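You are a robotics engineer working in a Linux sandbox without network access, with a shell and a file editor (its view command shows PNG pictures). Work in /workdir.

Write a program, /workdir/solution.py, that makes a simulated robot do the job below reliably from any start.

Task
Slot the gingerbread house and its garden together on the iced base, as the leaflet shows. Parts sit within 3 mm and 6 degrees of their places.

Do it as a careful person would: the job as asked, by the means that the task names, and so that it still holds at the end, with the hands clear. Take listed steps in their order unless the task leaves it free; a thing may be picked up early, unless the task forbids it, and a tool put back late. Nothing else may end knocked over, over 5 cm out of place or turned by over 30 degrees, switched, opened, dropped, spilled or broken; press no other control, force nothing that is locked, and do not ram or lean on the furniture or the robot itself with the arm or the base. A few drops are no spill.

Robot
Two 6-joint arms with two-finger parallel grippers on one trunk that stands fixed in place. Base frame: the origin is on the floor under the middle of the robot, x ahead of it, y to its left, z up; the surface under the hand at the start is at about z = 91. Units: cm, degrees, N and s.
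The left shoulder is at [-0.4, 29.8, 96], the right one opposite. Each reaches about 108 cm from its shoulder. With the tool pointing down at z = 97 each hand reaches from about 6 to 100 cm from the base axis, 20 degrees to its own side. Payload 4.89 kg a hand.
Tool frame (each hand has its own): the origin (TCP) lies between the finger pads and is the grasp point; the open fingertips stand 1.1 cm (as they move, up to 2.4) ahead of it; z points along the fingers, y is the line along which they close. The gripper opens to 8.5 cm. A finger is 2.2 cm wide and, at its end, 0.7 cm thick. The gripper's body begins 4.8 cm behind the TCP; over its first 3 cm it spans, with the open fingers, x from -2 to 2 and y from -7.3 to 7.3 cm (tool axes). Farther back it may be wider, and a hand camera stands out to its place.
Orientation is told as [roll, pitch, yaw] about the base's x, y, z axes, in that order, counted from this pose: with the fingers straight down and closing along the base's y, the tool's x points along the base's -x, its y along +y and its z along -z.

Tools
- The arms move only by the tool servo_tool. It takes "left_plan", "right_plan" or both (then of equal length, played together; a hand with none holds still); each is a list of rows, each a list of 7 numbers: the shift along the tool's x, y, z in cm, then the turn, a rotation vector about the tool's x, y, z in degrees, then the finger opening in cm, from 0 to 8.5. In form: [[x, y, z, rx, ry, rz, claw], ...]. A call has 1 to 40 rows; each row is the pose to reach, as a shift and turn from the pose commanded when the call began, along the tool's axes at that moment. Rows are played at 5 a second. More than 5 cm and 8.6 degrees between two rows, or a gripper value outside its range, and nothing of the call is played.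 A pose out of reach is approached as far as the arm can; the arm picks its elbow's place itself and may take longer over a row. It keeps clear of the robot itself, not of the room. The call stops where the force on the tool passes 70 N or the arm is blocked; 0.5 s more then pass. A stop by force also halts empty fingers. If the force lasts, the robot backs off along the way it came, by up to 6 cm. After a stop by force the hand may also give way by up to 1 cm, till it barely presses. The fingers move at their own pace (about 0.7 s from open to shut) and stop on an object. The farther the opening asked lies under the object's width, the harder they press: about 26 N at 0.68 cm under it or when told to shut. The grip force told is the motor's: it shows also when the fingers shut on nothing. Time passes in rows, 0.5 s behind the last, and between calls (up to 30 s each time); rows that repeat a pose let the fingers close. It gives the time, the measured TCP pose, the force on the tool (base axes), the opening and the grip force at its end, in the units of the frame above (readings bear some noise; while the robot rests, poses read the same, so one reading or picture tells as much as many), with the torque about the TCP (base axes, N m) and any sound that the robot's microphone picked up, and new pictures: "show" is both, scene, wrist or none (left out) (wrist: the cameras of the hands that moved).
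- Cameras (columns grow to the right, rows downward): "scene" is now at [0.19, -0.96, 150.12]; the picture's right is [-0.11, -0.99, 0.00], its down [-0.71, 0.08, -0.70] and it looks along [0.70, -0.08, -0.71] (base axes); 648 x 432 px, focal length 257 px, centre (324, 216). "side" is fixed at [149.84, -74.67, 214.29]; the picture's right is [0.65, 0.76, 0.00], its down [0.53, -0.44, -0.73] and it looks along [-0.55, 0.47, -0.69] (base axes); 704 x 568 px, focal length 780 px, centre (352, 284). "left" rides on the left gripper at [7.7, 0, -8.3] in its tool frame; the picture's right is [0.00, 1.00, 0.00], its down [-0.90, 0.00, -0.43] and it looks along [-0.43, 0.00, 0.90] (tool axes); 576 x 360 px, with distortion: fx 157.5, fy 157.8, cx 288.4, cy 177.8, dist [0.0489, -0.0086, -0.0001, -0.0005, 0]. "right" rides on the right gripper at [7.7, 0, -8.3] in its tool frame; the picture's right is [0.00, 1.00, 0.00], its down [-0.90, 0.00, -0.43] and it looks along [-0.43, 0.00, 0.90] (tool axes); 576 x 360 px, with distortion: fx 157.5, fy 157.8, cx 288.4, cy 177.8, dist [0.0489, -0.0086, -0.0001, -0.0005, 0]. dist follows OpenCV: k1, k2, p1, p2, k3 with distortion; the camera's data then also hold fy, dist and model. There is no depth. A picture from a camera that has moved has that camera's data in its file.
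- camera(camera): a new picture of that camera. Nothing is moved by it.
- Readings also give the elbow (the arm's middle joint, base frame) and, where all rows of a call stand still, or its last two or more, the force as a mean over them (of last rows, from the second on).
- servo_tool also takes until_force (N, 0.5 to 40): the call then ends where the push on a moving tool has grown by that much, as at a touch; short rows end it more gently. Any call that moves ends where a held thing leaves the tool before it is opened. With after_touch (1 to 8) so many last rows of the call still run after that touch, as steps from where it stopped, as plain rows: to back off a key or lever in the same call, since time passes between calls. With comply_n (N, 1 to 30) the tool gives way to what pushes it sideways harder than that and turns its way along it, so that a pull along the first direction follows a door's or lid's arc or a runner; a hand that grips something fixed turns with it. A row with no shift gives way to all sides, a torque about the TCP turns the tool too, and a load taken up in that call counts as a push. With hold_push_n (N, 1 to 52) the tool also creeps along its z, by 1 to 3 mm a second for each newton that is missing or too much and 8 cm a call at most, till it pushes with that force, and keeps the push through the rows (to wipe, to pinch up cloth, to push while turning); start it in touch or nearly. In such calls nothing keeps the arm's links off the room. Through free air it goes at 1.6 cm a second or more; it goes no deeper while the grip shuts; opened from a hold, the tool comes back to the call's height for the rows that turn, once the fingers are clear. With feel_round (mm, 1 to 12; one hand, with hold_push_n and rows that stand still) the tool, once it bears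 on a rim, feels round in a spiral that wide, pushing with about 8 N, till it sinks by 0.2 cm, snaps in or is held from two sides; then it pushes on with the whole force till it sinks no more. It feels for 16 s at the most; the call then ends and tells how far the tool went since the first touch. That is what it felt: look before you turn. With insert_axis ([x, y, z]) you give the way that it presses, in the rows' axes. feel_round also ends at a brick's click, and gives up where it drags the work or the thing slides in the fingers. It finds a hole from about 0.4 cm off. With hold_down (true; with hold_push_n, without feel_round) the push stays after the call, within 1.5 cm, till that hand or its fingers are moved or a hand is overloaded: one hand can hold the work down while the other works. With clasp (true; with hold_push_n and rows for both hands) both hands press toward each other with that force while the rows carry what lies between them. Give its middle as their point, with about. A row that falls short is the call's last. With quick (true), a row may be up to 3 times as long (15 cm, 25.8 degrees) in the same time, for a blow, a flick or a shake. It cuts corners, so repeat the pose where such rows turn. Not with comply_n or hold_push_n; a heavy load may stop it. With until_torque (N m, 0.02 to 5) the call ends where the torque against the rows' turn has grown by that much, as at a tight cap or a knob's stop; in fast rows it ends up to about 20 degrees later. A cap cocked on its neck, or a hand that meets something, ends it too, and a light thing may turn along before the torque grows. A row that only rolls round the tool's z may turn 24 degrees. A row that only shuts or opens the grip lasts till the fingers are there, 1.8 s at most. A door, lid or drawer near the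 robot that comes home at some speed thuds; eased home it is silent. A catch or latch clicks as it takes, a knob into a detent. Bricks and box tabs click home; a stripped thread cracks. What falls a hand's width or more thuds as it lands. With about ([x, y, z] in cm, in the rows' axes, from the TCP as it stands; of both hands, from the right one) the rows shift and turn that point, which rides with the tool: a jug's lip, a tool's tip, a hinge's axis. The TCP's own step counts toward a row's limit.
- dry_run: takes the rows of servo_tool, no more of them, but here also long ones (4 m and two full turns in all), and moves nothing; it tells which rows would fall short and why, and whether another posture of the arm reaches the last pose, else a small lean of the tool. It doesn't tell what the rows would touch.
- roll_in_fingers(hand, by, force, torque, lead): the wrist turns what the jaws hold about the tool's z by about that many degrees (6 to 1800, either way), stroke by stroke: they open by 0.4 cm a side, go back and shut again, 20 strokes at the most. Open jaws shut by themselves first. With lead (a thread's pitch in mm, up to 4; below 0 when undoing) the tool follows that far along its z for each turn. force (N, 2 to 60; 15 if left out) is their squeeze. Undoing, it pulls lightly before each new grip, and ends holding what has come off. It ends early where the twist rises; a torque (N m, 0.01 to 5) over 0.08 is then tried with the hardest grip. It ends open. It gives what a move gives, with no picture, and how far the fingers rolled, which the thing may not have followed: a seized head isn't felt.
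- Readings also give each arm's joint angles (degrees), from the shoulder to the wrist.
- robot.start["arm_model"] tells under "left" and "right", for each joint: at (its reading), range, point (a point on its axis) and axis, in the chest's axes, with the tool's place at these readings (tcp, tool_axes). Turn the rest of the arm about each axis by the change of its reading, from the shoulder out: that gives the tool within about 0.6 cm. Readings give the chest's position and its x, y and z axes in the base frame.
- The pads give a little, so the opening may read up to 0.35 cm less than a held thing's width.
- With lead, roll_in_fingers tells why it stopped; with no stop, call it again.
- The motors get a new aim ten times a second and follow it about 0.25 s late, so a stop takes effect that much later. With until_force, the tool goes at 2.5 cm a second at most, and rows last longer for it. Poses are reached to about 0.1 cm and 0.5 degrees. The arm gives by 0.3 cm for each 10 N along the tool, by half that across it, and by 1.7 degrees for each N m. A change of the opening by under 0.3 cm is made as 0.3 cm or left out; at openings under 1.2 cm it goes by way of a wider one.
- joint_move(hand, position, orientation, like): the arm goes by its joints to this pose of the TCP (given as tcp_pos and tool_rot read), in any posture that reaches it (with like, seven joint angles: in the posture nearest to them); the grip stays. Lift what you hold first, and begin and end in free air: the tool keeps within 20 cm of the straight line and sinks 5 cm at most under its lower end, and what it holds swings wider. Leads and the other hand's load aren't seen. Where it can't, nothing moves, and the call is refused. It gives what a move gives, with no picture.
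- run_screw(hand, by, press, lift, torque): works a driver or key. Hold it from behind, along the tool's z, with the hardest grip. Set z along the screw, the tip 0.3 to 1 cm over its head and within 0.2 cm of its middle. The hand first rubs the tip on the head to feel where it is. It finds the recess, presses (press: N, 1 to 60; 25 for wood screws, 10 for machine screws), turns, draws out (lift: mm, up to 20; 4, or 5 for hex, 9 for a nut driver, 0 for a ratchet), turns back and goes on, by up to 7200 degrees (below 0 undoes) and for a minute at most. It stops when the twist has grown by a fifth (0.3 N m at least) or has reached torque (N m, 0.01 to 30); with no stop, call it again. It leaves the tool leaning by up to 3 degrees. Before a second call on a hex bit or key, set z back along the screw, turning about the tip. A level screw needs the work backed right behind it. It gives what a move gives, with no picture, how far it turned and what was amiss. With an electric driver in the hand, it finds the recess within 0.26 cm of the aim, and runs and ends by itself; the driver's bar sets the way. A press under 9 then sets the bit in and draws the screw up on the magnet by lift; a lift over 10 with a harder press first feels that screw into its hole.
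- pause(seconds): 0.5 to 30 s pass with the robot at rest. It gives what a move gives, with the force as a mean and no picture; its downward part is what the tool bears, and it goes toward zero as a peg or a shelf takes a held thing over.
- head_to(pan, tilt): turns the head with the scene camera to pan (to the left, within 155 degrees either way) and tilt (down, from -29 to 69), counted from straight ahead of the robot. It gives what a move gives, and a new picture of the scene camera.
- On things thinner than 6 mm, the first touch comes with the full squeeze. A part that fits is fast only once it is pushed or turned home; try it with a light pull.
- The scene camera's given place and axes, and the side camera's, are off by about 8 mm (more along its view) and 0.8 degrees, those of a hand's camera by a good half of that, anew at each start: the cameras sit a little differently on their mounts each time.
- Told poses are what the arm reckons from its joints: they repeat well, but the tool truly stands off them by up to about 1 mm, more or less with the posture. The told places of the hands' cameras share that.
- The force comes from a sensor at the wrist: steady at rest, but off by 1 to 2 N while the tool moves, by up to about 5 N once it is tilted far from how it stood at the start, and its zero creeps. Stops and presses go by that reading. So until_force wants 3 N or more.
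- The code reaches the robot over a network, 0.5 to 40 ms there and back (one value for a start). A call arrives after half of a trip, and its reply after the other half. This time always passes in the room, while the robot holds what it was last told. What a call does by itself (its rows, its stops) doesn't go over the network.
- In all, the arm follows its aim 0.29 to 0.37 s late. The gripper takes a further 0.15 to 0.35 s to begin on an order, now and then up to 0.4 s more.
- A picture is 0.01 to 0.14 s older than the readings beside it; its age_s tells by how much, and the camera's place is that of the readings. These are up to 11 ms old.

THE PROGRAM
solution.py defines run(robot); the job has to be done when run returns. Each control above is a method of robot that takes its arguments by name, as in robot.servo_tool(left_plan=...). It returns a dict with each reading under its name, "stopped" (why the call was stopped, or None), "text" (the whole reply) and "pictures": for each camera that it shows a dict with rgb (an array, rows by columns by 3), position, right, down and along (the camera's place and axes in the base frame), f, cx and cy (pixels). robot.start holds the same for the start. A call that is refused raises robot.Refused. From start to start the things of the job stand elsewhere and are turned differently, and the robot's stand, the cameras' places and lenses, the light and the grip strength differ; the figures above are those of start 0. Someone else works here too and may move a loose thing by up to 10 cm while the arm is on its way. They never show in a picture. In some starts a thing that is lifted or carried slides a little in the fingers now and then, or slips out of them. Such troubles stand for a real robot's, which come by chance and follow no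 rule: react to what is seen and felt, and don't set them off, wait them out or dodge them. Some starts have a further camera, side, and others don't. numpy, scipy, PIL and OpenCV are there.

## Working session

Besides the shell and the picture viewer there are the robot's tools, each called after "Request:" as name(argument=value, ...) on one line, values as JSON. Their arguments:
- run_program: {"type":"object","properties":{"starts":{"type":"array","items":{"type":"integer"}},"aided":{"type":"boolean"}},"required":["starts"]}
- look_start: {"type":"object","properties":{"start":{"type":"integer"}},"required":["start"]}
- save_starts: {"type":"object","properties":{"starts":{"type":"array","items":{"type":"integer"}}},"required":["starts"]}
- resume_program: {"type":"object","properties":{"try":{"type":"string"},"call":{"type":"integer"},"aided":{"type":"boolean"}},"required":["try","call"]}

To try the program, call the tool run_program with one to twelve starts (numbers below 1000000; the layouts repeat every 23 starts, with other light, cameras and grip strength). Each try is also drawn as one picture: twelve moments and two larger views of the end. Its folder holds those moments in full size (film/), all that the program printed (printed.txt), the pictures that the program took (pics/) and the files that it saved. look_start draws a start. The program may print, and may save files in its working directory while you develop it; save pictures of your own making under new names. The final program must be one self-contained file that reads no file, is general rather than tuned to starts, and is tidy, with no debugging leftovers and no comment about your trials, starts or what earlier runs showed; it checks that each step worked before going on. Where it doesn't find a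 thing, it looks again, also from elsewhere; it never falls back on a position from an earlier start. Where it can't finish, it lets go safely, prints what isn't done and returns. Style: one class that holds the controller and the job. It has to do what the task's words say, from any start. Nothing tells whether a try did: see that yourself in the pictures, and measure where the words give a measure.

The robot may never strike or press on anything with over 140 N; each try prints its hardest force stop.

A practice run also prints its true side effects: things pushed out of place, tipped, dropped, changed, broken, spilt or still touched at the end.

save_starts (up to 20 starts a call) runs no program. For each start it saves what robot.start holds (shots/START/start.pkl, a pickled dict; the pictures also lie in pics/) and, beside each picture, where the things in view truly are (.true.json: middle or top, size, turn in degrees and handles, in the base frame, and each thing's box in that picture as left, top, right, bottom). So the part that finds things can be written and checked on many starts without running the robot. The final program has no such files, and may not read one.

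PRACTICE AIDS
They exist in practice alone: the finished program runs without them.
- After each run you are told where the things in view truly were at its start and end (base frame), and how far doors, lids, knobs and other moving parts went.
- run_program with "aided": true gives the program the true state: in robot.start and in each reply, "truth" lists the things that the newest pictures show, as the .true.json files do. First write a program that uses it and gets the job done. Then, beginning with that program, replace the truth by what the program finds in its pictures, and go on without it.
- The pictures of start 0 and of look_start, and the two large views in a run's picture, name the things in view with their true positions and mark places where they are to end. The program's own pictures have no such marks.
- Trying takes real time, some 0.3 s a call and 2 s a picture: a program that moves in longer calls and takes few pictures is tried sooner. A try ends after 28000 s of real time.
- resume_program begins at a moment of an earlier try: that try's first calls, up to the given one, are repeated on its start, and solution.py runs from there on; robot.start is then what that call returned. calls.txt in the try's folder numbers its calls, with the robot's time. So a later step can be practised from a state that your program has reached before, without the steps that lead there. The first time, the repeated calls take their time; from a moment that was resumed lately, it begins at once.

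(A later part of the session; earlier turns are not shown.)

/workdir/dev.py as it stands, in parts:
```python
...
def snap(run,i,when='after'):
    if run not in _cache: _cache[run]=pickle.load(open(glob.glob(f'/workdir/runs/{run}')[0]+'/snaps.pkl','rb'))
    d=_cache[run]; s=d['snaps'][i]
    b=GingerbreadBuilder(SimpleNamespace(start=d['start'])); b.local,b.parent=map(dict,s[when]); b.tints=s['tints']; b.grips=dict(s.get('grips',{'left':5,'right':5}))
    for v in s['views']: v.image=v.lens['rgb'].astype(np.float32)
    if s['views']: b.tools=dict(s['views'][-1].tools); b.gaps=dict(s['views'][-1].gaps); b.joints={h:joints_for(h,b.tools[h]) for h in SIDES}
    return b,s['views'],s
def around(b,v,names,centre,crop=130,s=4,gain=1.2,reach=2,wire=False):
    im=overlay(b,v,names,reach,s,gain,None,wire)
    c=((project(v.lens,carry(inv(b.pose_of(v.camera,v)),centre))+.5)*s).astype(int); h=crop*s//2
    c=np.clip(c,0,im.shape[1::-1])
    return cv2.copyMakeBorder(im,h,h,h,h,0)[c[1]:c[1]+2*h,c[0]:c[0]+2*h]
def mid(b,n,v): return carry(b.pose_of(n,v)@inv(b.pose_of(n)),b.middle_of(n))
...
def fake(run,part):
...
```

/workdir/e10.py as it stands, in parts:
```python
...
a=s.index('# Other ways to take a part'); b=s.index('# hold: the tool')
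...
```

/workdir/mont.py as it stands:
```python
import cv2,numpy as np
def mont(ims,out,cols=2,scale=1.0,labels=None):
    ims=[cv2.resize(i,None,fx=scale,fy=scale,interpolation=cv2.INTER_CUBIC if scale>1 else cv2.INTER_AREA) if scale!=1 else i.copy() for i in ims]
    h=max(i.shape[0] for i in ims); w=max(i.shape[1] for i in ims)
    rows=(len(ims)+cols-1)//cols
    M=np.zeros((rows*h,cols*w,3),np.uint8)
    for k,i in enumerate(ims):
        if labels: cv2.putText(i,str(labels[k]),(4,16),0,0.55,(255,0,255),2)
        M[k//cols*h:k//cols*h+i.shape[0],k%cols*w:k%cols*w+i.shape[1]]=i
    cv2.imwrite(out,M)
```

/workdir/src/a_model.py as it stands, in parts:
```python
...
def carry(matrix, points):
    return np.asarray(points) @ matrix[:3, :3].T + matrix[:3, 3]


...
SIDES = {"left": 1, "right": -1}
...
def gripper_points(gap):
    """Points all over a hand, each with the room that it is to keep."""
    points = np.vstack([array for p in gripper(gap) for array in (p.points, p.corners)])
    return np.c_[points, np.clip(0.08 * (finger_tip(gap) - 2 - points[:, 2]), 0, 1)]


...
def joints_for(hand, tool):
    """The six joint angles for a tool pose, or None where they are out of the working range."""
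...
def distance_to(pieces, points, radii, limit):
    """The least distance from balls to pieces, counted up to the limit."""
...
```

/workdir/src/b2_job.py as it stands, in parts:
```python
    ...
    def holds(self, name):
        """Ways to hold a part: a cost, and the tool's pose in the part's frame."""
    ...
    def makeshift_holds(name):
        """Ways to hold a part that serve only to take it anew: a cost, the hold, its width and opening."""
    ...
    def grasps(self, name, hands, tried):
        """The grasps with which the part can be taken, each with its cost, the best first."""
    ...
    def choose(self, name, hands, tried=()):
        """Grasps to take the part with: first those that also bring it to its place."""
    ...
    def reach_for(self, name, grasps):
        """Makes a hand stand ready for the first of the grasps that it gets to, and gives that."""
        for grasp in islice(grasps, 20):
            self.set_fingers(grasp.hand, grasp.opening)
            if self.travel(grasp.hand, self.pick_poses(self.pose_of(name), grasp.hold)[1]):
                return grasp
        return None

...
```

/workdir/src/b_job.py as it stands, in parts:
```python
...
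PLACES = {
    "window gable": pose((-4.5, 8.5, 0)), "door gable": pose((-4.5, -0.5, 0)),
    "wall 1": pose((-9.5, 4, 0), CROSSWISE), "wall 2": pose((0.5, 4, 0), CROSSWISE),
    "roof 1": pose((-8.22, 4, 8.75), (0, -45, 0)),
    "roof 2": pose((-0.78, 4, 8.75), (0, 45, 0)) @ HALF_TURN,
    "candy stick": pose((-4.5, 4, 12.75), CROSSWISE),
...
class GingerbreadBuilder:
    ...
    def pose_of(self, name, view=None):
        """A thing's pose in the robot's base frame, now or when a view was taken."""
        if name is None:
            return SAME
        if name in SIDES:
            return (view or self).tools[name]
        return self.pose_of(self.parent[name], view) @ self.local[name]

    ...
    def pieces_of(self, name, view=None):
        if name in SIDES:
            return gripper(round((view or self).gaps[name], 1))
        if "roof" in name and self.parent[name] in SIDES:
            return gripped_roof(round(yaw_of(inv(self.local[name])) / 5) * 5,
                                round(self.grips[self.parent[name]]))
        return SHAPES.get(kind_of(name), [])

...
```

Request:
run_program(starts=[0,1,2,10,15])

```text
start 0: the program ran to its end; ended at 2172 s after 641 calls; force stops 0; side effects: none; picture: runs/034_start0/film.png
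truly, at the start (base frame, cm): iced base middle [52.3, 0.2, 93.4], turned 46.0 degrees; window gable middle [75.8, 28.3, 99.1], turned -86.0 degrees; door gable middle [71.3, 28.0, 99.1], turned -86.0 degrees; gingerbread wall middle [66.8, 27.7, 95.5], turned -86.0 degrees; gingerbread roof middle [46.6, 26.1, 93.5], turned -97.0 degrees; gingerbread wall middle [62.3, 27.4, 95.5], turned -86.0 degrees; gingerbread roof middle [52.2, -37.9, 93.5], turned -70.0 degrees; candy stick middle [62.4, -27.7, 93.6], turned 4.0 degrees; lower tree half middle [75.4, -21.8, 96.9], turned -86.0 degrees; lower tree half middle [76.1, -31.8, 96.9], turned -86.0 degrees; pointed tree half middle [79.6, -21.6, 97.4], turned -86.0 degrees; pointed tree half middle [80.3, -31.6, 97.4], turned -86.0 degrees; gingerbread fence middle [71.2, -22.1, 94.8], turned -86.0 degrees; gingerbread fence middle [71.9, -32.1, 94.8], turned -86.0 degrees; red lollipop middle [81.2, 6.3, 94.2], turned 178.0 degrees; yellow lollipop middle [48.7, -25.5, 92.5], turned 42.0 degrees
truly, at the end (base frame, cm): iced base middle [52.3, 0.2, 93.4], turned 46.0 degrees; window gable middle [43.0, 2.8, 100.0], turned 46.0 degrees; door gable middle [49.5, -3.5, 100.0], turned 46.0 degrees; gingerbread wall middle [49.8, 3.3, 97.6], turned 136.0 degrees; gingerbread roof middle [43.1, -3.5, 104.0], turned 46.0 degrees; gingerbread wall middle [42.9, -3.9, 97.6], turned 136.0 degrees; gingerbread roof middle [49.3, 3.0, 104.0], turned -134.0 degrees; candy stick middle [46.3, -0.3, 107.3], turned -134.0 degrees; lower tree half middle [75.4, -21.8, 96.9], turned -86.0 degrees; lower tree half middle [76.1, -31.8, 96.9], turned -86.0 degrees; pointed tree half middle [79.6, -21.6, 97.4], turned -86.0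 degrees; pointed tree half middle [80.3, -31.6, 97.4], turned -86.0 degrees; gingerbread fence middle [71.2, -22.1, 94.8], turned -86.0 degrees; gingerbread fence middle [71.9, -32.1, 94.8], turned -86.0 degrees; red lollipop middle [50.4, -9.7, 96.6], turned 160.0 degrees; yellow lollipop middle [55.9, -3.9, 96.6], turned 94.0 degrees
The house and its garden are complete.
cpu 196

start 1: the program ran to its end; ended at 2161 s after 637 calls; force stops 0; side effects: none; picture: runs/034_start1/film.png
truly, at the start (base frame, cm): iced base middle [65.8, 7.9, 93.4], turned -88.0 degrees; window gable middle [84.9, 34.3, 99.1], turned -87.0 degrees; door gable middle [80.4, 34.1, 99.1], turned -87.0 degrees; gingerbread wall middle [75.9, 33.8, 95.5], turned -87.0 degrees; gingerbread roof middle [56.7, 30.2, 93.5], turned -76.0 degrees; gingerbread wall middle [71.4, 33.6, 95.5], turned -87.0 degrees; gingerbread roof middle [57.1, -22.8, 93.4], turned 60.0 degrees; candy stick middle [71.1, -21.5, 93.6], turned 3.0 degrees; lower tree half middle [84.2, -15.8, 96.9], turned -87.0 degrees; lower tree half middle [84.8, -25.8, 96.9], turned -87.0 degrees; pointed tree half middle [88.4, -15.6, 97.4], turned -87.0 degrees; pointed tree half middle [89.0, -25.5, 97.4], turned -87.0 degrees; gingerbread fence middle [80.0, -16.0, 94.8], turned -87.0 degrees; gingerbread fence middle [80.6, -26.0, 94.8], turned -87.0 degrees; red lollipop middle [88.3, -7.8, 93.0], turned 52.0 degrees; yellow lollipop middle [81.2, -7.7, 93.0], turned 8.0 degrees
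truly, at the end (base frame, cm): iced base middle [65.8, 7.8, 93.4], turned -88.0 degrees; window gable middle [74.1, 12.6, 100.0], turned -88.0 degrees; door gable middle [65.1, 12.3, 100.0], turned -88.0 degrees; gingerbread wall middle [69.8, 7.4, 97.6], turned 2.0 degrees; gingerbread roof middle [69.4, 16.9, 104.0], turned -88.0 degrees; gingerbread wall middle [69.4, 17.4, 97.6], turned 2.0 degrees; gingerbread roof middle [69.9, 8.0, 104.0], turned 92.0 degrees; candy stick middle [69.6, 12.5, 107.3], turned 92.0 degrees; lower tree half middle [84.2, -15.8, 96.9], turned -87.0 degrees; lower tree half middle [84.8, -25.8, 96.9], turned -87.0 degrees; pointed tree half middle [88.4, -15.6, 97.4], turned -87.0 degrees; pointed tree half middle [89.0, -25.5, 97.4], turned -87.0 degrees; gingerbread fence middle [80.0, -16.0, 94.8], turned -87.0 degrees; gingerbread fence middle [80.6, -26.0, 94.8], turned -87.0 degrees; red lollipop middle [60.0, 16.1, 96.6], turned 71.0 degrees; yellow lollipop middle [60.3, 8.2, 96.6], turned -109.0 degrees
The house and its garden are complete.
cpu 176

start 2: the program ran to its end; ended at 2109 s after 620 calls; force stops 0; side effects: none; picture: runs/034_start2/film.png
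truly, at the start (base frame, cm): iced base middle [68.5, 1.5, 93.4], turned -89.0 degrees; window gable middle [82.5, 29.3, 99.1], turned -89.0 degrees; door gable middle [78.0, 29.2, 99.1], turned -89.0 degrees; gingerbread wall middle [73.5, 29.1, 95.5], turned -89.0 degrees; gingerbread roof middle [48.5, 5.5, 93.1], turned -20.0 degrees; gingerbread wall middle [69.0, 29.0, 95.5], turned -89.0 degrees; gingerbread roof middle [50.3, -22.2, 93.1], turned 7.0 degrees; candy stick middle [66.5, -26.0, 93.6], turned 1.0 degrees; lower tree half middle [79.8, -20.8, 96.9], turned -89.0 degrees; lower tree half middle [80.0, -30.8, 96.9], turned -89.0 degrees; pointed tree half middle [84.0, -20.7, 97.4], turned -89.0 degrees; pointed tree half middle [84.2, -30.7, 97.4], turned -89.0 degrees; gingerbread fence middle [75.6, -20.9, 94.8], turned -89.0 degrees; gingerbread fence middle [75.8, -30.8, 94.8], turned -89.0 degrees; red lollipop middle [85.6, -39.5, 91.8], turned -104.0 degrees; yellow lollipop middle [52.2, -11.9, 92.5], turned 121.0 degrees
truly, at the end (base frame, cm): iced base middle [68.5, 1.5, 93.4], turned -89.0 degrees; window gable middle [76.9, 6.2, 100.0], turned -89.0 degrees; door gable middle [67.9, 6.1, 100.0], turned -89.0 degrees; gingerbread wall middle [72.5, 1.1, 97.6], turned 1.0 degrees; gingerbread roof middle [72.5, 1.7, 104.0], turned -89.0 degrees; gingerbread wall middle [72.3, 11.1, 97.6], turned 1.0 degrees; gingerbread roof middle [72.4, 10.6, 104.0], turned 91.0 degrees; candy stick middle [72.5, 6.2, 107.3], turned 91.0 degrees; lower tree half middle [79.8, -20.8, 96.9], turned -89.0 degrees; lower tree half middle [80.0, -30.8, 96.9], turned -89.0 degrees; pointed tree half middle [84.0, -20.7, 97.4], turned -89.0 degrees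; pointed tree half middle [84.2, -30.7, 97.4], turned -89.0 degrees; gingerbread fence middle [75.6, -20.9, 94.8], turned -89.0 degrees; gingerbread fence middle [75.8, -30.8, 94.8], turned -89.0 degrees; red lollipop middle [85.6, -39.5, 91.8], turned -104.0 degrees; yellow lollipop middle [62.9, 1.9, 96.6], turned 70.0 degrees
truly, parts that move: island top drawer slides from 0 (shut) to 418 (open) mm: 0 at the start, 0 to 0 on the way, 0 at the end
failed candy stick
failed red lollipop
Not done: candy stick, red lollipop
cpu 195

start 10: the program ran to its end; ended at 2140 s after 612 calls; force stops 0; side effects: none; picture: runs/034_start10/film.png
truly, at the start (base frame, cm): iced base middle [60.6, 6.8, 93.4], turned -158.0 degrees; window gable middle [76.2, 32.9, 99.1], turned -92.0 degrees; door gable middle [71.7, 33.1, 99.1], turned -92.0 degrees; gingerbread wall middle [67.2, 33.2, 95.5], turned -92.0 degrees; gingerbread roof middle [48.3, 42.5, 93.5], turned -46.0 degrees; gingerbread wall middle [62.7, 33.3, 95.5], turned -92.0 degrees; gingerbread roof middle [82.3, -24.2, 93.0], turned 1.0 degrees; candy stick middle [57.8, -21.6, 93.6], turned -2.0 degrees; lower tree half middle [71.3, -16.9, 96.9], turned -92.0 degrees; lower tree half middle [71.0, -26.9, 96.9], turned -92.0 degrees; pointed tree half middle [75.5, -17.1, 97.4], turned -92.0 degrees; pointed tree half middle [75.2, -27.1, 97.4], turned -92.0 degrees; gingerbread fence middle [67.1, -16.8, 94.8], turned -92.0 degrees; gingerbread fence middle [66.8, -26.8, 94.8], turned -92.0 degrees; red lollipop middle [54.1, -29.5, 93.0], turned -69.0 degrees; yellow lollipop middle [54.0, -34.8, 92.5], turned 175.0 degrees
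truly, at the end (base frame, cm): iced base middle [60.6, 6.8, 93.4], turned -158.0 degrees; window gable middle [67.9, 0.6, 100.0], turned -158.0 degrees; door gable middle [64.6, 8.9, 100.0], turned -158.0 degrees; gingerbread wall middle [61.5, 2.9, 97.6], turned -68.0 degrees; gingerbread roof middle [70.3, 6.5, 104.0], turned -158.0 degrees; gingerbread wall middle [70.9, 6.5, 97.6], turned -68.0 degrees; gingerbread roof middle [62.1, 3.1, 104.0], turned 22.0 degrees; candy stick middle [66.2, 4.8, 107.3], turned -158.0 degrees; lower tree half middle [71.3, -16.9, 96.9], turned -92.0 degrees; lower tree half middle [71.0, -26.9, 96.9], turned -92.0 degrees; pointed tree half middle [75.5, -17.1, 97.4], turned -92.0 degrees; pointed tree half middle [75.2, -27.1, 97.4], turned -92.0 degrees; gingerbread fence middle [67.1, -16.8, 94.8], turned -92.0 degrees; gingerbread fence middle [66.8, -26.8, 94.8], turned -92.0 degrees; red lollipop middle [66.5, 15.0, 96.6], turned 39.0 degrees; yellow lollipop middle [58.7, 12.2, 96.6], turned -169.0 degrees
The house and its garden are complete.
cpu 181

start 15: the program ran to its end; ended at 2097 s after 672 calls; force stops 0; side effects: none; picture: runs/034_start15/film.png
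truly, at the start (base frame, cm): iced base middle [47.4, 11.4, 93.3], turned 85.0 degrees; window gable middle [79.7, 29.8, 99.1], turned -94.0 degrees; door gable middle [75.2, 30.1, 99.1], turned -94.0 degrees; gingerbread wall middle [70.8, 30.4, 95.5], turned -94.0 degrees; gingerbread roof middle [48.9, 33.3, 93.4], turned -93.0 degrees; gingerbread wall middle [66.3, 30.7, 95.5], turned -94.0 degrees; gingerbread roof middle [48.4, -31.4, 93.5], turned -98.0 degrees; candy stick middle [59.4, -24.0, 93.6], turned -4.0 degrees; lower tree half middle [73.1, -19.8, 96.9], turned -94.0 degrees; lower tree half middle [72.5, -29.8, 96.9], turned -94.0 degrees; pointed tree half middle [77.3, -20.1, 97.4], turned -94.0 degrees; pointed tree half middle [76.7, -30.1, 97.4], turned -94.0 degrees; gingerbread fence middle [68.9, -19.6, 94.8], turned -94.0 degrees; gingerbread fence middle [68.3, -29.6, 94.8], turned -94.0 degrees; red lollipop middle [79.7, -34.7, 94.2], turned -160.0 degrees; yellow lollipop middle [63.7, -13.0, 93.0], turned 125.0 degrees
truly, at the end (base frame, cm): iced base middle [47.3, 11.4, 93.3], turned 85.0 degrees; window gable middle [37.6, 7.7, 99.1], turned 85.0 degrees; door gable middle [46.6, 6.9, 100.0], turned 85.0 degrees; gingerbread wall middle [42.9, 12.2, 97.1], turned 174.0 degrees; gingerbread roof middle [48.8, 33.3, 93.4], turned -93.0 degrees; gingerbread wall middle [42.1, 2.3, 97.1], turned 175.0 degrees; gingerbread roof middle [41.8, -14.0, 92.3], turned 94.0 degrees; candy stick middle [59.4, -24.0, 93.6], turned -4.0 degrees; lower tree half middle [73.1, -19.8, 96.9], turned -94.0 degrees; lower tree half middle [72.5, -29.8, 96.9], turned -94.0 degrees; pointed tree half middle [77.3, -20.1, 97.4], turned -94.0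 degrees; pointed tree half middle [76.7, -30.1, 97.4], turned -94.0 degrees; gingerbread fence middle [68.9, -19.6, 94.8], turned -94.0 degrees; gingerbread fence middle [68.3, -29.6, 94.8], turned -94.0 degrees; red lollipop middle [51.6, 2.5, 97.0], turned 6.0 degrees; yellow lollipop middle [52.2, 10.4, 97.0], turned 129.0 degrees
failed roof 1
Not done: roof 1
cpu 181
```

```bash
cd /workdir; for s in 2 15; do echo == $s; ./lgs 034_start$s 225 | grep -v "^[0-9]* *lower\|^[0-9]* *let_go\|off rack\|FORCE" | cut -c1-100 | head -52; done
```

```text
== 2
227 take wall 2 left True gap 0.78 grip 6.3 lean 0 F [-0.21 0.65 0.68] 
248 place wall 2 True lean 1 (8s)
256 rec#59 wall 2 True off place [0.06 0.04 -0.04 0.03 0.24 -0.06] [0.85, 0.76, 1.0] 
256 assemble wall 2 ==== True (12s)
263 rec#61 roof 1 True mid [50.33 -22.21 93.09] yaw 6.3 tilt 8.7 [0.63, 0.56, 0.6] 
269 take roof 1 left True gap 2.08 grip 7.4 lean 6 F [0.2 0.79 1.03] 
273 DROP roof 1 [52.28 -8.29 113.93]
273 place roof 1 False lean 13 
275 set_down roof 1 mid [52.28 -8.29 94.6 ] yaw -19.7 tilt 16.5 
282 rec#63 roof 1 True mid [49.4 -10.27 93.41] yaw 173.2 tilt 12.4 [0.74, 0.55, 0.59] 
288 rec#65 roof 1 True mid [49.44 -10.26 93.31] yaw 172.9 tilt 12.4 [0.6, 0.63, 0.57] 
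293 take roof 1 left True gap 2.08 grip 6.0 lean 12 F [0.82 -0.12 0.08] 
311 place roof 1 True lean 46 (8s)
318 rec#71 roof 1 True off place [-0.02 0.03 0.03 0. -0.24 -0.12] [0.71, 0.71, 0.96] 
318 assemble roof 1 ==== True (20s)
324 rec#73 roof 2 True mid [48.46 5.5 93.03] yaw 160.6 tilt 6.2 [0.85, 0.56, 0.82] 
330 take roof 2 right True gap 2.08 grip 6.3 lean 7 F [0.63 -0.41 1.6 ] 
334 DROP roof 2 [71.91 -0.75 106.9 ]
334 place roof 2 False lean 44 
336 set_down roof 2 mid [71.91 -0.75 94.6 ] yaw 93.5 tilt 43.5 
342 rec#75 roof 2 True mid [72. -8.05 95.88] yaw 90.5 tilt 0.8 [0.7, 0.63, 0.75] 
348 rec#77 roof 2 True mid [72.01 -8.01 95.85] yaw 90.5 tilt 0.8 [0.71, 0.6, 0.62] 
353 take roof 2 right True gap 2.08 grip 7.7 lean 0 F [0.72 0.16 0.76] 
373 place roof 2 True lean 44 (5s)
380 rec#83 roof 2 True off place [-0.06 0. -0.03 -0.17 0.07 -0.08] [0.79, 0.67, 0.98] 
380 assemble roof 2 ==== True (17s)
394 take candy stick right True gap 1.15 grip 5.5 lean 0 F [0.72 -0.63 0.65] 
398 DROP candy stick [72.44 5.44 110.61]
398 place candy stick False lean 20 
400 set_down candy stick mid [72.44 5.44 94.6 ] yaw -0.9 tilt 19.5 
404 look left NONE at [72.44 5.44 94.6 ] 
407 rec#86 candy stick False mid [82.75 0.61 96.59] yaw 43.2 tilt 117.8 [0.33, 0.33] 
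407 look left NONE at [72.44 5.44 94.6 ] 
411 rec#88 candy stick False mid [68.62 8.23 95.35] yaw -168.9 tilt 147.2 [0.47, 0.47] 
436 rec#91 candy stick False mid [84.21 -22.59 97.28] yaw -97.5 tilt 74.2 [0.2, 0.05, 0.03] (4s)
442 rec#93 candy stick False mid [82.17 -35.9 91.2 ] yaw 1.4 tilt 1.9 [0.4, 0.53, 0.0] (4s)
467 rec#96 candy stick False mid [84.34 -28.84 97.1 ] yaw -75.3 tilt 101.7 [0.05, 0.17, 0.06] (4s)
473 rec#98 candy stick False mid [84.08 -29.23 98.03] yaw -105.3 tilt 101.1 [0.11, 0.0, 0.05] (4s)
499 rec#101 candy stick False mid [84.51 -29.14 97.46] yaw -71.8 tilt 74.5 [0.03, 0.11, 0.13] (5s)
499 assemble candy stick ==== False (43s)
506 rec#104 red lollipop True mid [85.58 -39.47 91.93] yaw -49.9 tilt 83.4 [1.0, 1.0, 0.71] 
507 reach_for red lollipop NO GRASP 
514 rec#107 red lollipop True mid [85.58 -39.46 91.95] yaw -45.5 tilt 82.0 [0.95, 0.97, 0.71] 
515 reach_for red lollipop NO GRASP 
522 rec#110 red lollipop True mid [85.61 -39.49 92. ] yaw -55.5 tilt 85.0 [1.0, 1.0, 0.76] 
523 reach_for red lollipop NO GRASP 
530 rec#113 red lollipop True mid [85.58 -39.47 91.92] yaw -46.7 tilt 82.4 [0.95, 1.0, 0.68] 
531 reach_for red lollipop NO GRASP 
538 rec#116 red lollipop True mid [85.6 -39.51 92.02] yaw -57.6 tilt 85.6 [1.0, 1.0, 0.67] 
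538 assemble red lollipop ==== False (11s)
544 rec#119 yellow lollipop True mid [54.15 -13.44 92.93] yaw -36.3 tilt 77.3 [0.94, 0.89, 0.6] 
550 take yellow lollipop right True gap 2.23 grip 8.1 lean 15 F [0.99 0.12 -0.66] 
== 15
225 take wall 2 left True gap 0.71 grip 20.9 lean 0 F [0.45 0.96 0.69] 
245 place wall 2 True lean 5 (11s)
252 rec#59 wall 2 True off place [-0.03 0.05 -0.07 0.54 0.02 -0.45] [0.92, 1.0, 1.0] 
252 assemble wall 2 ==== True (16s)
259 rec#61 roof 1 True mid [48.34 -31.39 93.46] yaw 82.5 tilt 0.2 [0.78, 0.55, 0.78] 
265 take roof 1 right True gap 2.08 grip 6.5 lean 0 F [-0.62 0.1 0.42] 
269 DROP roof 1 [42.36 -1.09 105.49]
269 place roof 1 False lean 44 
271 set_down roof 1 mid [42.36 -1.09 94.6 ] yaw 90.2 tilt 43.5 
277 rec#63 roof 1 True mid [41.76 -14.14 94.23] yaw 93.9 tilt 2.9 [0.64, 0.67, 0.69] 
283 rec#65 roof 1 True mid [41.76 -14.06 94.05] yaw 94.1 tilt 0.1 [0.5, 0.53, 0.51] 
299 take roof 1 left False gap 3.63 grip 0.1 lean 0 F [0.67 0.55 0.5 ] 
306 rec#67 roof 1 True mid [41.76 -14.05 92.26] yaw 94.0 tilt 179.7 [0.8, 0.75, 0.75] 
307 reach_for roof 1 NO GRASP 
313 rec#69 roof 1 True mid [41.75 -14.05 92.27] yaw 94.1 tilt 179.9 [0.82, 0.77, 0.74] 
314 reach_for roof 1 NO GRASP 
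320 rec#71 roof 1 True mid [41.77 -14.06 92.27] yaw -85.9 tilt 179.9 [0.8, 0.78, 0.74] (4s)
320 assemble roof 1 ==== False (25s)
326 rec#74 red lollipop True mid [79.59 -35.87 94.49] yaw -1.0 tilt 34.4 [1.0, 1.0, 0.9] 
331 take red lollipop right True gap 2.20 grip 6.0 lean 0 F [-0.45 0.12 0.24] 
336 DROP red lollipop [70.67 -40.55 98.28]
337 measure_stick red lollipop False at [69.55 -40.48 101.36] way [-0.38 -0.42 0.83] 
337 place red lollipop False lean 0 
339 set_down red lollipop mid [70.67 -40.56 94.6 ] yaw 89.7 tilt 34.4 
345 rec#78 red lollipop True mid [68.4 -41.4 91.85] yaw -5.1 tilt 81.1 [1.0, 0.93, 1.0] 
352 rec#81 red lollipop True mid [68.41 -41.35 91.92] yaw -5.0 tilt 84.0 [1.0, 0.85, 0.96] 
357 take red lollipop right True gap 2.23 grip 5.9 lean 0 F [0.58 -0.3 -0.41] 
375 measure_stick red lollipop True at [37. -27. 99.] way [-0.91 0.37 0.2 ] (6s)
420 measure_held#92 red lollipop False slip [-0.05 0.08 -0.08 2.38 4.72 2. ] [0.32] 
437 measure_stick red lollipop True at [67. 3. 100.12] way [-0.94 0.32 0.14] (10s)
453 place red lollipop True lean 77 (21s)
461 rec#99 red lollipop True off place [0.04 0.34 0.01 -3.75 0.42 0. ] [0.97, 0.95, 0.93] 
461 assemble red lollipop ==== True (34s)
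469 rec#102 yellow lollipop True mid [63.67 -12.97 93.08] yaw -42.8 tilt 81.3 [0.89, 0.93, 0.74] 
476 take yellow lollipop left True gap 2.23 grip 5.9 lean 15 F [-0.13 -0.14 1.27] 
481 DROP yellow lollipop [36.92 -25.63 97.63]
482 measure_stick yellow lollipop False at [37.99 -26.91 99.94] way [-0.83 -0.42 0.38] 
482 place yellow lollipop False lean 1 
484 set_down yellow lollipop mid [36.92 -25.63 94.6 ] yaw -103.3 tilt 66.9 
492 rec#106 yellow lollipop True mid [45.77 -27.52 92.63] yaw 52.0 tilt 102.2 [0.81, 0.92, 0.94] 
498 rec#109 yellow lollipop True mid [45.76 -27.52 92.63] yaw 53.0 tilt 103.0 [0.83, 0.84, 0.97] 
503 take yellow lollipop right MAKESHIFT True gap 0.56 grip 5.7 lean 18 F [0.68 -0.49 -0.2 ] 
509 set_down yellow lollipop mid [66.61 -3.91 93.02] yaw 102.8 tilt 79.8 
515 rec#112 yellow lollipop True mid [66.55 -3.76 93.06] yaw -47.0 tilt 81.5 [1.0, 0.71, 0.95] 
520 take yellow lollipop left True gap 2.29 grip 7.3 lean 15 F [-0.33 -0.67 1.55] 
538 measure_stick yellow lollipop True at [37.04 -27.01 98.98] way [-0.91 0.05 0.41] (5s)
556 measure_held#119 yellow lollipop False slip [-0.04 -0.02 0.08 -0.09 0.61 -0.29] [0.06] 
559 measure_held#121 yellow lollipop False slip [-0.04 -0.02 0.08 -0.09 0.61 -0.29] [0.06] 
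576 measure_stick yellow lollipop True at [36.93 -27.05 98.98] way [-0.9 0.23 0.38] (5s)
614 measure_held#132 yellow lollipop False slip [0.46 -0.1 -0.14 -4.35 -0.49 -9.8 ] [0.0] 
616 place yellow lollipop True lean 62 (16s)
622 rec#134 yellow lollipop True off place [0.34 1.85 0.44 -18.1 3.29 0. ] [0.78, 0.59, 0.33] 
```

```bash
cd /workdir && ./lg 034_start15 357 | grep -v "FORCE\|set_fingers\|measure_held.*True" | sed 's/lollipop//' | cut -c1-125 | head -90
```

```text
357 take red  right True gap 2.23 grip 5.9 lean 0 joints [-14. 22. 95. 117. 90. -74.] F [0.58 -0.3 -0.41] 
375 find_stick#82 red  2.03 [0.46 0.4 0.67 0.41 0. 0. 0.08] [-0.05 0.08 -0.08 2.38 4.72 2. ] 
375 measure_stick red  True at [37. -27. 99.] way [-0.91 0.37 0.2 ] (6s)
387 align right red  foot [-0.06 0.12 0.04] turn [0.74 0.21 -0.69] F [1.21 -2.83 -1.23] 
392 lower red  height 0.48 F [0.9 -2.87 1.83] grip 5.6 
401 align right red  foot [0.01 -0. 0.08] turn [-0.28 0.27 0.24] F [0.95 -2.98 -1.47] 
404 lower red  height 0.95 F [0.74 -2.89 -1.08] grip 5.5 
413 align right red  foot [0.06 0.03 -0.06] turn [0.35 0.06 0.2 ] F [1.14 -2.48 -1.68] 
417 lower red  height 0.94 F [0. -2.71 0.06] grip 5.4 
420 measure_held#92 red  False slip [-0.05 0.08 -0.08 2.38 4.72 2. ] [0.32] 
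437 find_stick#93 red  2.59 [0.39 0.73 0.54 0.59 0.11 0. 0.24] [0.14 0.03 -0.09 1.46 1.35 5.27] 
437 measure_stick red  True at [67. 3. 100.12] way [-0.94 0.32 0.14] (10s)
448 align right red  foot [-0.01 0.02 -0.01] turn [0.57 -0.22 0.16] F [1.19 -2.56 -0.98] 
450 lower red  height -0.07 F [2.22 -2.58 -1.05] grip 5.1 
453 let_go red  base off place [0.02 0.1 0.03 -0.49 0.36 0.16] 
453 place red  True lean 77 joints [14. 56. 40. 24. 51. 28.] (21s)
461 recognise#99 red  True off place [0.04 0.34 0.01 -3.75 0.42 0. ] [0.97, 0.95, 0.93] 
461 assemble red  ==== True (34s)
469 find_stick#101 yellow  2.20 [0.84 0.51 0.85] mid [63.67 -12.97 93.08] yaw -42.8 tilt 81.3 
469 recognise#102 yellow  True mid [63.67 -12.97 93.08] yaw -42.8 tilt 81.3 [0.89, 0.93, 0.74] 
476 take yellow  left True gap 2.23 grip 5.9 lean 15 joints [28. 44. 58. 101. 75. -92.] F [-0.13 -0.14 1.27] 
481 DROP yellow  [36.92 -25.63 97.63]
481 travel left FAILED to [37. -27. 99.] 
482 find_stick#103 yellow  0.19 [0.19] [0.01 -0.09 0. -4.65 -0.81 -11.04] 
482 measure_stick yellow  False at [37.99 -26.91 99.94] way [-0.83 -0.42 0.38] 
482 place yellow  False lean 1 joints [55. 37. 62. 100. 89. -147.] 
482 lower yellow  height 6.63 F [0.26 -0.13 1.39] grip 0.1 
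484 let_go yellow  mid [36.92 -25.63 94.6 ] yaw -103.3 tilt 66.9 
484 set_down yellow  mid [36.92 -25.63 94.6 ] yaw -103.3 tilt 66.9 
492 find_stick#105 yellow  2.22 [0.64 0.74 0.83] mid [45.77 -27.52 92.63] yaw 52.0 tilt 102.2 
492 recognise#106 yellow  True mid [45.77 -27.52 92.63] yaw 52.0 tilt 102.2 [0.81, 0.92, 0.94] 
498 find_stick#108 yellow  2.46 [0.77 0.87 0.82] mid [45.76 -27.52 92.63] yaw 53.0 tilt 103.0 
498 recognise#109 yellow  True mid [45.76 -27.52 92.63] yaw 53.0 tilt 103.0 [0.83, 0.84, 0.97] 
503 take yellow  right MAKESHIFT True gap 0.56 grip 5.7 lean 18 joints [6. 6. 111. 100. 98. 60.] F [0.68 -0.49 -0.2 ] 
507 lower yellow  height 0.05 F [0.9 -0.3 0.6] grip 5.7 
509 let_go yellow  mid [66.61 -3.91 93.02] yaw 102.8 tilt 79.8 
509 set_down yellow  mid [66.61 -3.91 93.02] yaw 102.8 tilt 79.8 
515 find_stick#111 yellow  2.46 [0.9 0.71 0.85] mid [66.55 -3.76 93.06] yaw -47.0 tilt 81.5 
515 recognise#112 yellow  True mid [66.55 -3.76 93.06] yaw -47.0 tilt 81.5 [1.0, 0.71, 0.95] 
520 take yellow  left True gap 2.29 grip 7.3 lean 15 joints [32. 35. 76. 120. 102. 56.] F [-0.33 -0.67 1.55] 
538 find_stick#113 yellow  2.93 [0. 0. 0.67 0.83 0.76 0.33 0.35] [-0.04 -0.02 0.08 -0.09 0.61 -0.29] 
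538 measure_stick yellow  True at [37.04 -27.01 98.98] way [-0.91 0.05 0.41] (5s)
549 align left yellow  foot [0.06 -0. 0.15] turn [0.23 -0.35 -0.3 ] F [-0.24 2.18 0.9 ] 
555 lower yellow  height 0.10 F [-0.22 1.32 4.48] grip 4.6 
556 measure_held#119 yellow  False slip [-0.04 -0.02 0.08 -0.09 0.61 -0.29] [0.06] 
559 measure_held#121 yellow  False slip [-0.04 -0.02 0.08 -0.09 0.61 -0.29] [0.06] 
576 find_stick#122 yellow  2.32 [0. 0. 0.46 0.62 0.72 0.16 0.36] [0.46 -0.1 -0.14 -4.35 -0.49 -9.8 ] 
576 measure_stick yellow  True at [36.93 -27.05 98.98] way [-0.9 0.23 0.38] (5s)
587 align left yellow  foot [0.05 -0.03 0.05] turn [-0.24 0.04 -0.01] F [-0.21 2.17 1.23] 
591 lower yellow  height 1.16 F [0.06 1.94 2.48] grip 4.3 
600 align left yellow  foot [0.02 0.01 0.04] turn [0.3 -0.27 -0.56] F [-0.29 2.3 0.86] 
604 lower yellow  height 1.16 F [-0.07 1.83 2.28] grip 4.3 
607 align left yellow  foot [0.02 0.01 0.02] turn [0.35 -0.25 0.02] F [-0.84 2.08 0.97] 
613 lower yellow  height -0.17 F [-0.87 1.95 4.03] grip 4.0 
614 measure_held#132 yellow  False slip [0.46 -0.1 -0.14 -4.35 -0.49 -9.8 ] [0.0] 
616 let_go yellow  base off place [0.01 0.61 0.35 -4.46 -0.26 -0.26] 
616 place yellow  True lean 62 joints [9. 48. 47. 35. 70. -5.] (16s)
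622 recognise#134 yellow  True off place [0.34 1.85 0.44 -18.1 3.29 0. ] [0.78, 0.59, 0.33] 
628 take yellow  right True gap 2.20 grip 6.5 lean 0 joints [39. 27. 76. 103. 90. 27.] F [1.16 1.54 -0.4 ] 
647 find_stick#135 yellow  3.59 [0.45 0.72 0.71 0.55 0.55 0.61 0. ] [0.08 0.08 0.12 2.76 -3.85 0.38] 
647 measure_stick yellow  True at [67. 6.06 100.13] way [-0.42 -0.21 0.88] (9s)
659 align right yellow  foot [-0.02 -0.08 0.22] turn [0.26 -0.17 0.03] F [0.56 -1.31 -0.58] 
660 lower yellow  height -0.14 F [0.08 -0.85 -0.18] grip 5.8 
663 let_go yellow  base off place [-0. -0.1 -0.14 0.43 -0.13 0.09] 
663 place yellow  True lean 22 joints [32. 42. 44. 67. 79. 4.] (10s)
670 recognise#141 yellow  True off place [-0.03 0.44 -0. -4.85 -0.38 0. ] [0.97, 0.97, 1.0] 
670 assemble yellow  ==== True (49s)
```

View /workdir/runs/034_start2/film.png

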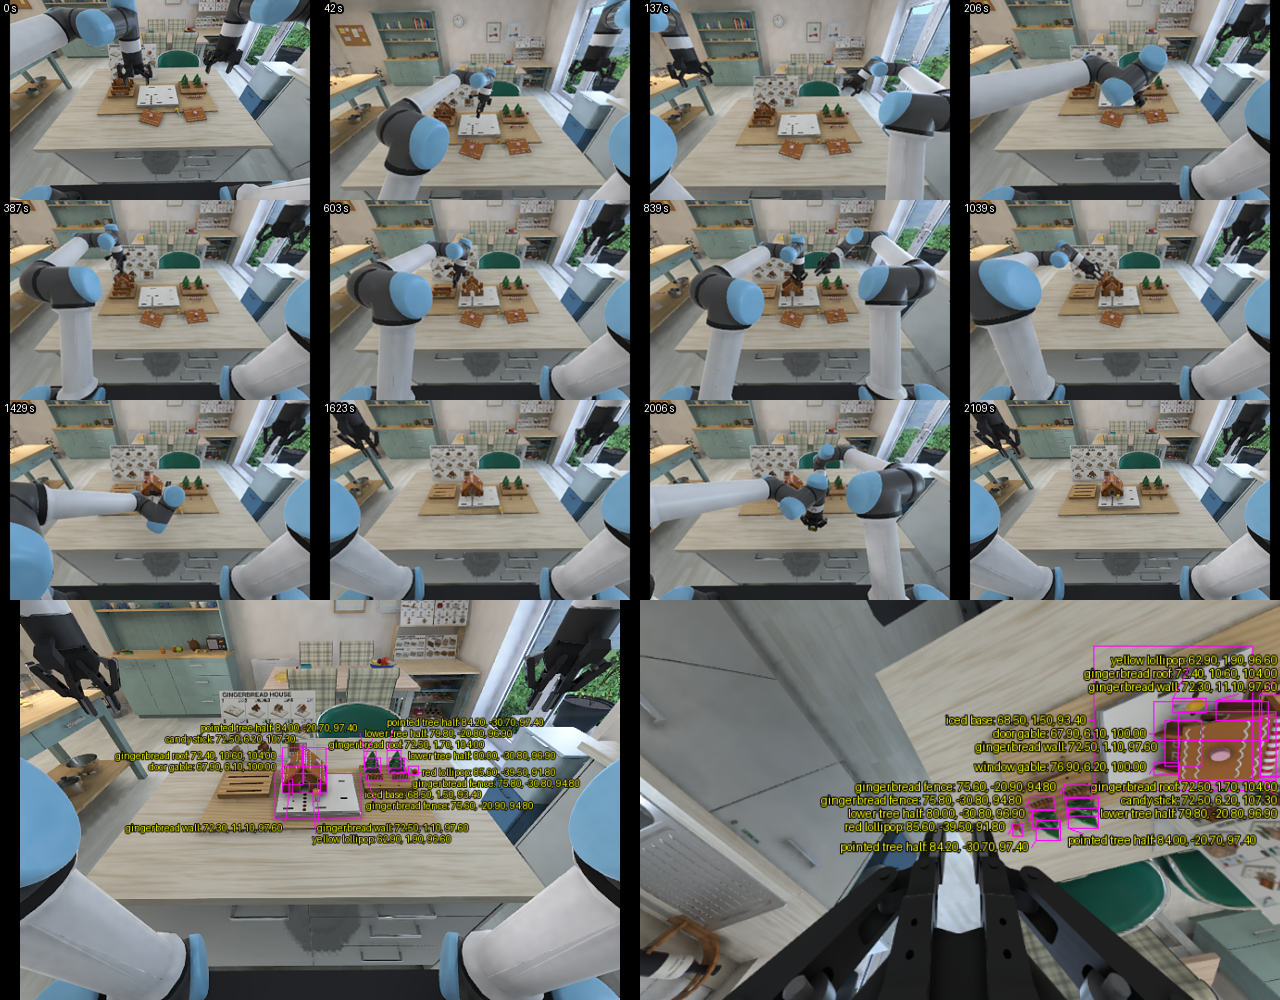

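```bash
cd /workdir && for f in runs/0{29,30,31,32,33,34}_*/log.txt; do grep -v "recognise_base\|STOP\|FORCE\|tumble" $f | grep -A1 " lower .*height" | grep -B1 "measure_held" | sed "s|^|${f:5:12} |" | cut -c1-150; done | grep -v "^.* --$" | grep -B1 False; cat > t42.py <<'E'
from dev import *
n='red lollipop'
s,V,S=snap('034_start2',116); b=fake('034_start2',n); b.local,b.parent=s.local,s.parent
print(len(b.grasps(n,SIDES,[])))
for k in PLACES:
    if 'tree' in k or 'candy' in k: b.local[k]=PLACES[k]; b.parent[k]='base'
G=b.grasps(n,SIDES,[]); print(len(G),[(g.hand,g.makeshift) for c,g in G[:3]]); print(len(list(b.choose(n,SIDES)))); print(b.reach_for(n,b.choose(n,SIDES)) is not None, b.tools['right'][:3,2])
E
python3 t42.py
```

```text
030_start4/l 541 1834.6    lower pointed tree half 2 height 0.10 F [-0.3  0.9  1.4] grip 17.5 
030_start4/l 543 1836.6    measure_held#105 pointed tree half 2 False slip [ 0.18 -0.    0.52  0.02 -1.03 -0.01] [0.25, 0.21] 
--
034_start1/l 528 1828.7    lower red lollipop height 0.00 F [-1.1  -1.94  1.85] grip 4.1 
034_start1/l 529 1829.7    measure_held#112 red lollipop False slip [-0.12 -0.01  0.12 -0.38  5.49  1.79] [0.21] 
--
034_start15/ 417 1355.7    lower red lollipop height 0.94 F [ 0.   -2.71  0.06] grip 5.4 
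034_start15/ 420 1360.0    measure_held#92 red lollipop False slip [-0.05  0.08 -0.08  2.38  4.72  2.  ] [0.32] 
034_start15/ 555 1793.0    lower yellow lollipop height 0.10 F [-0.22  1.32  4.48] grip 4.6 
034_start15/ 556 1794.0    measure_held#119 yellow lollipop False slip [-0.04 -0.02  0.08 -0.09  0.61 -0.29] [0.06] 
--
034_start15/ 613 1912.6    lower yellow lollipop height -0.17 F [-0.87  1.95  4.03] grip 4.0 
034_start15/ 614 1913.6    measure_held#132 yellow lollipop False slip [ 0.46 -0.1  -0.14 -4.35 -0.49 -9.8 ] [0.0] 
0
0 []
0
False [ 0.  0. -1.]
```

```bash
cd /workdir && cat > t42.py <<'E'
from dev import *
n='red lollipop'
s,V,S=snap('034_start2',116); b=fake('034_start2',n); b.local,b.parent=s.local,s.parent
mont([around(s,v,[n,'board'],mid(s,n,v),200,2,wire=True) for v in V],'pics/a.png',3,1,['']*3)
for k in PLACES:
    if 'tree' in k or 'candy' in k: b.local[k]=PLACES[k]; b.parent[k]='base'
print(b.pose_of(n))
rows=[]
for cost,hold in b.holds(n):
    T=b.pose_of(n)@hold; P=gripper_points(3.6); pts=carry(T,P[:,:3])
    d={k:round(float(d),2) for k in b.local if k!=n and b.pieces_of(k) and (d:=distance_to(b.pieces_of(k),carry(inv(b.pose_of(k)),pts),P[:,3],1))<.15}
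    rows.append((-min([1,*d.values()]),cost,T[:3,2],T[:3,1],[joints_for(h,T) is not None for h in SIDES],d))
for r in sorted([r for r in rows if r[4][1]],key=lambda r:r[0])[:8]: print('  ',r)
rows=[]
for cost,(hold,w,op,_) in b.makeshift_holds(n):
    T=b.pose_of(n)@hold; P=gripper_points(op); pts=carry(T,P[:,:3])
    d={k:round(float(d),2) for k in b.local if k!=n and b.pieces_of(k) and (d:=distance_to(b.pieces_of(k),carry(inv(b.pose_of(k)),pts),P[:,3],1))<.15}
    rows.append((-min([1,*d.values()]),cost,T[:3,2],T[:3,1],[joints_for(h,T) is not None for h in SIDES],d))
for r in sorted([r for r in rows if r[4][1]],key=lambda r:r[0])[:8]: print('  ',r)
E
python3 t42.py; ./lg 034_start1 520 545 | grep -v FORCE
```

```text
[[  0.11  -0.18  -0.98  83.65]
 [ -0.18   0.96  -0.2  -39.91]
 [  0.98   0.2    0.08  92.17]
 [  0.     0.     0.     1.  ]]
   (0.37, 4.0, array([ 0.7 ,  0.51, -0.5 ]), array([ 0.59, -0.81,  0.  ]), [False, True], {'board': -0.37})
   (0.43, 1.0, array([-0.24, -0.11, -0.97]), array([-0.41,  0.91, -0.  ]), [False, True], {'board': -0.43})
   (0.43, 1.0, array([-0.21, -0.15, -0.97]), array([-0.59,  0.81, -0.  ]), [False, True], {'board': -0.43})
   (0.43, 1.0, array([-0.24, -0.11, -0.97]), array([ 0.41, -0.91,  0.  ]), [False, True], {'board': -0.43})
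   (0.43, 1.0, array([-0.21, -0.15, -0.97]), array([ 0.59, -0.81,  0.  ]), [False, True], {'board': -0.43})
   (0.44, 3.0, array([ 0.57,  0.42, -0.71]), array([-0.59,  0.81, -0.  ]), [False, True], {'board': -0.44})
   (0.44, 3.0, array([ 0.57,  0.42, -0.71]), array([ 0.59, -0.81,  0.  ]), [False, True], {'board': -0.44})
   (0.46, 3.0, array([ 0.65,  0.29, -0.71]), array([-0.41,  0.91, -0.  ]), [False, True], {'board': -0.46})
   (0.03, 22.5, array([ 0.1 ,  0.46, -0.88]), array([ 0.14, -0.88, -0.44]), [False, True], {'table': -0.03})
   (0.03, 22.5, array([ 0.1 ,  0.46, -0.88]), array([-0.14,  0.88,  0.44]), [False, True], {'table': -0.03})
   (0.15, 21.0, array([-0.16,  0.42, -0.89]), array([ 0.14, -0.88, -0.44]), [False, True], {'table': -0.15})
   (0.15, 21.0, array([-0.16,  0.42, -0.89]), array([-0.14,  0.88,  0.44]), [False, True], {'table': -0.15})
   (0.16, 21.5, array([ 0.14,  0.22, -0.96]), array([ 0.18, -0.96, -0.2 ]), [False, True], {'board': -0.16})
   (0.16, 21.5, array([ 0.14,  0.22, -0.96]), array([-0.18,  0.96,  0.2 ]), [False, True], {'board': -0.16})
   (0.16, 21.5, array([ 0.14,  0.22, -0.96]), array([-0.18,  0.96,  0.2 ]), [False, True], {'board': -0.16})
   (0.16, 21.5, array([ 0.14,  0.22, -0.96]), array([ 0.18, -0.96, -0.2 ]), [False, True], {'board': -0.16})
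520 measure_held#110 red lollipop True slip [-0.12 -0.01 0.12 -0.38 5.49 1.79] [0.54] 
526 align left red lollipop foot [-0. 0.01 0.05] turn [-0.33 0.23 -0.35] F [-0.96 -2.31 1.51] 
528 lower red lollipop height 0.00 F [-1.1 -1.94 1.85] grip 4.1 
529 measure_held#112 red lollipop False slip [-0.12 -0.01 0.12 -0.38 5.49 1.79] [0.21] 
531 let_go red lollipop base off place [-0.01 0.03 0.08 0.07 -0.34 -0.41] 
531 place red lollipop True lean 66 joints [7. 12. 143. 220. 80. -9.] (6s)
537 recognise#114 red lollipop True off place [0.04 -0.02 0.02 0.24 0.49 0. ] [1.0, 0.87, 0.97] 
537 assemble red lollipop ==== True (22s)
544 find_stick#116 yellow lollipop 2.19 [0.71 0.84 0.64] mid [81.3 -7.85 92.94] yaw 5.4 tilt 78.4 
544 recognise#117 yellow lollipop True mid [81.3 -7.85 92.94] yaw 5.4 tilt 78.4 [1.0, 1.0, 0.81] 
```

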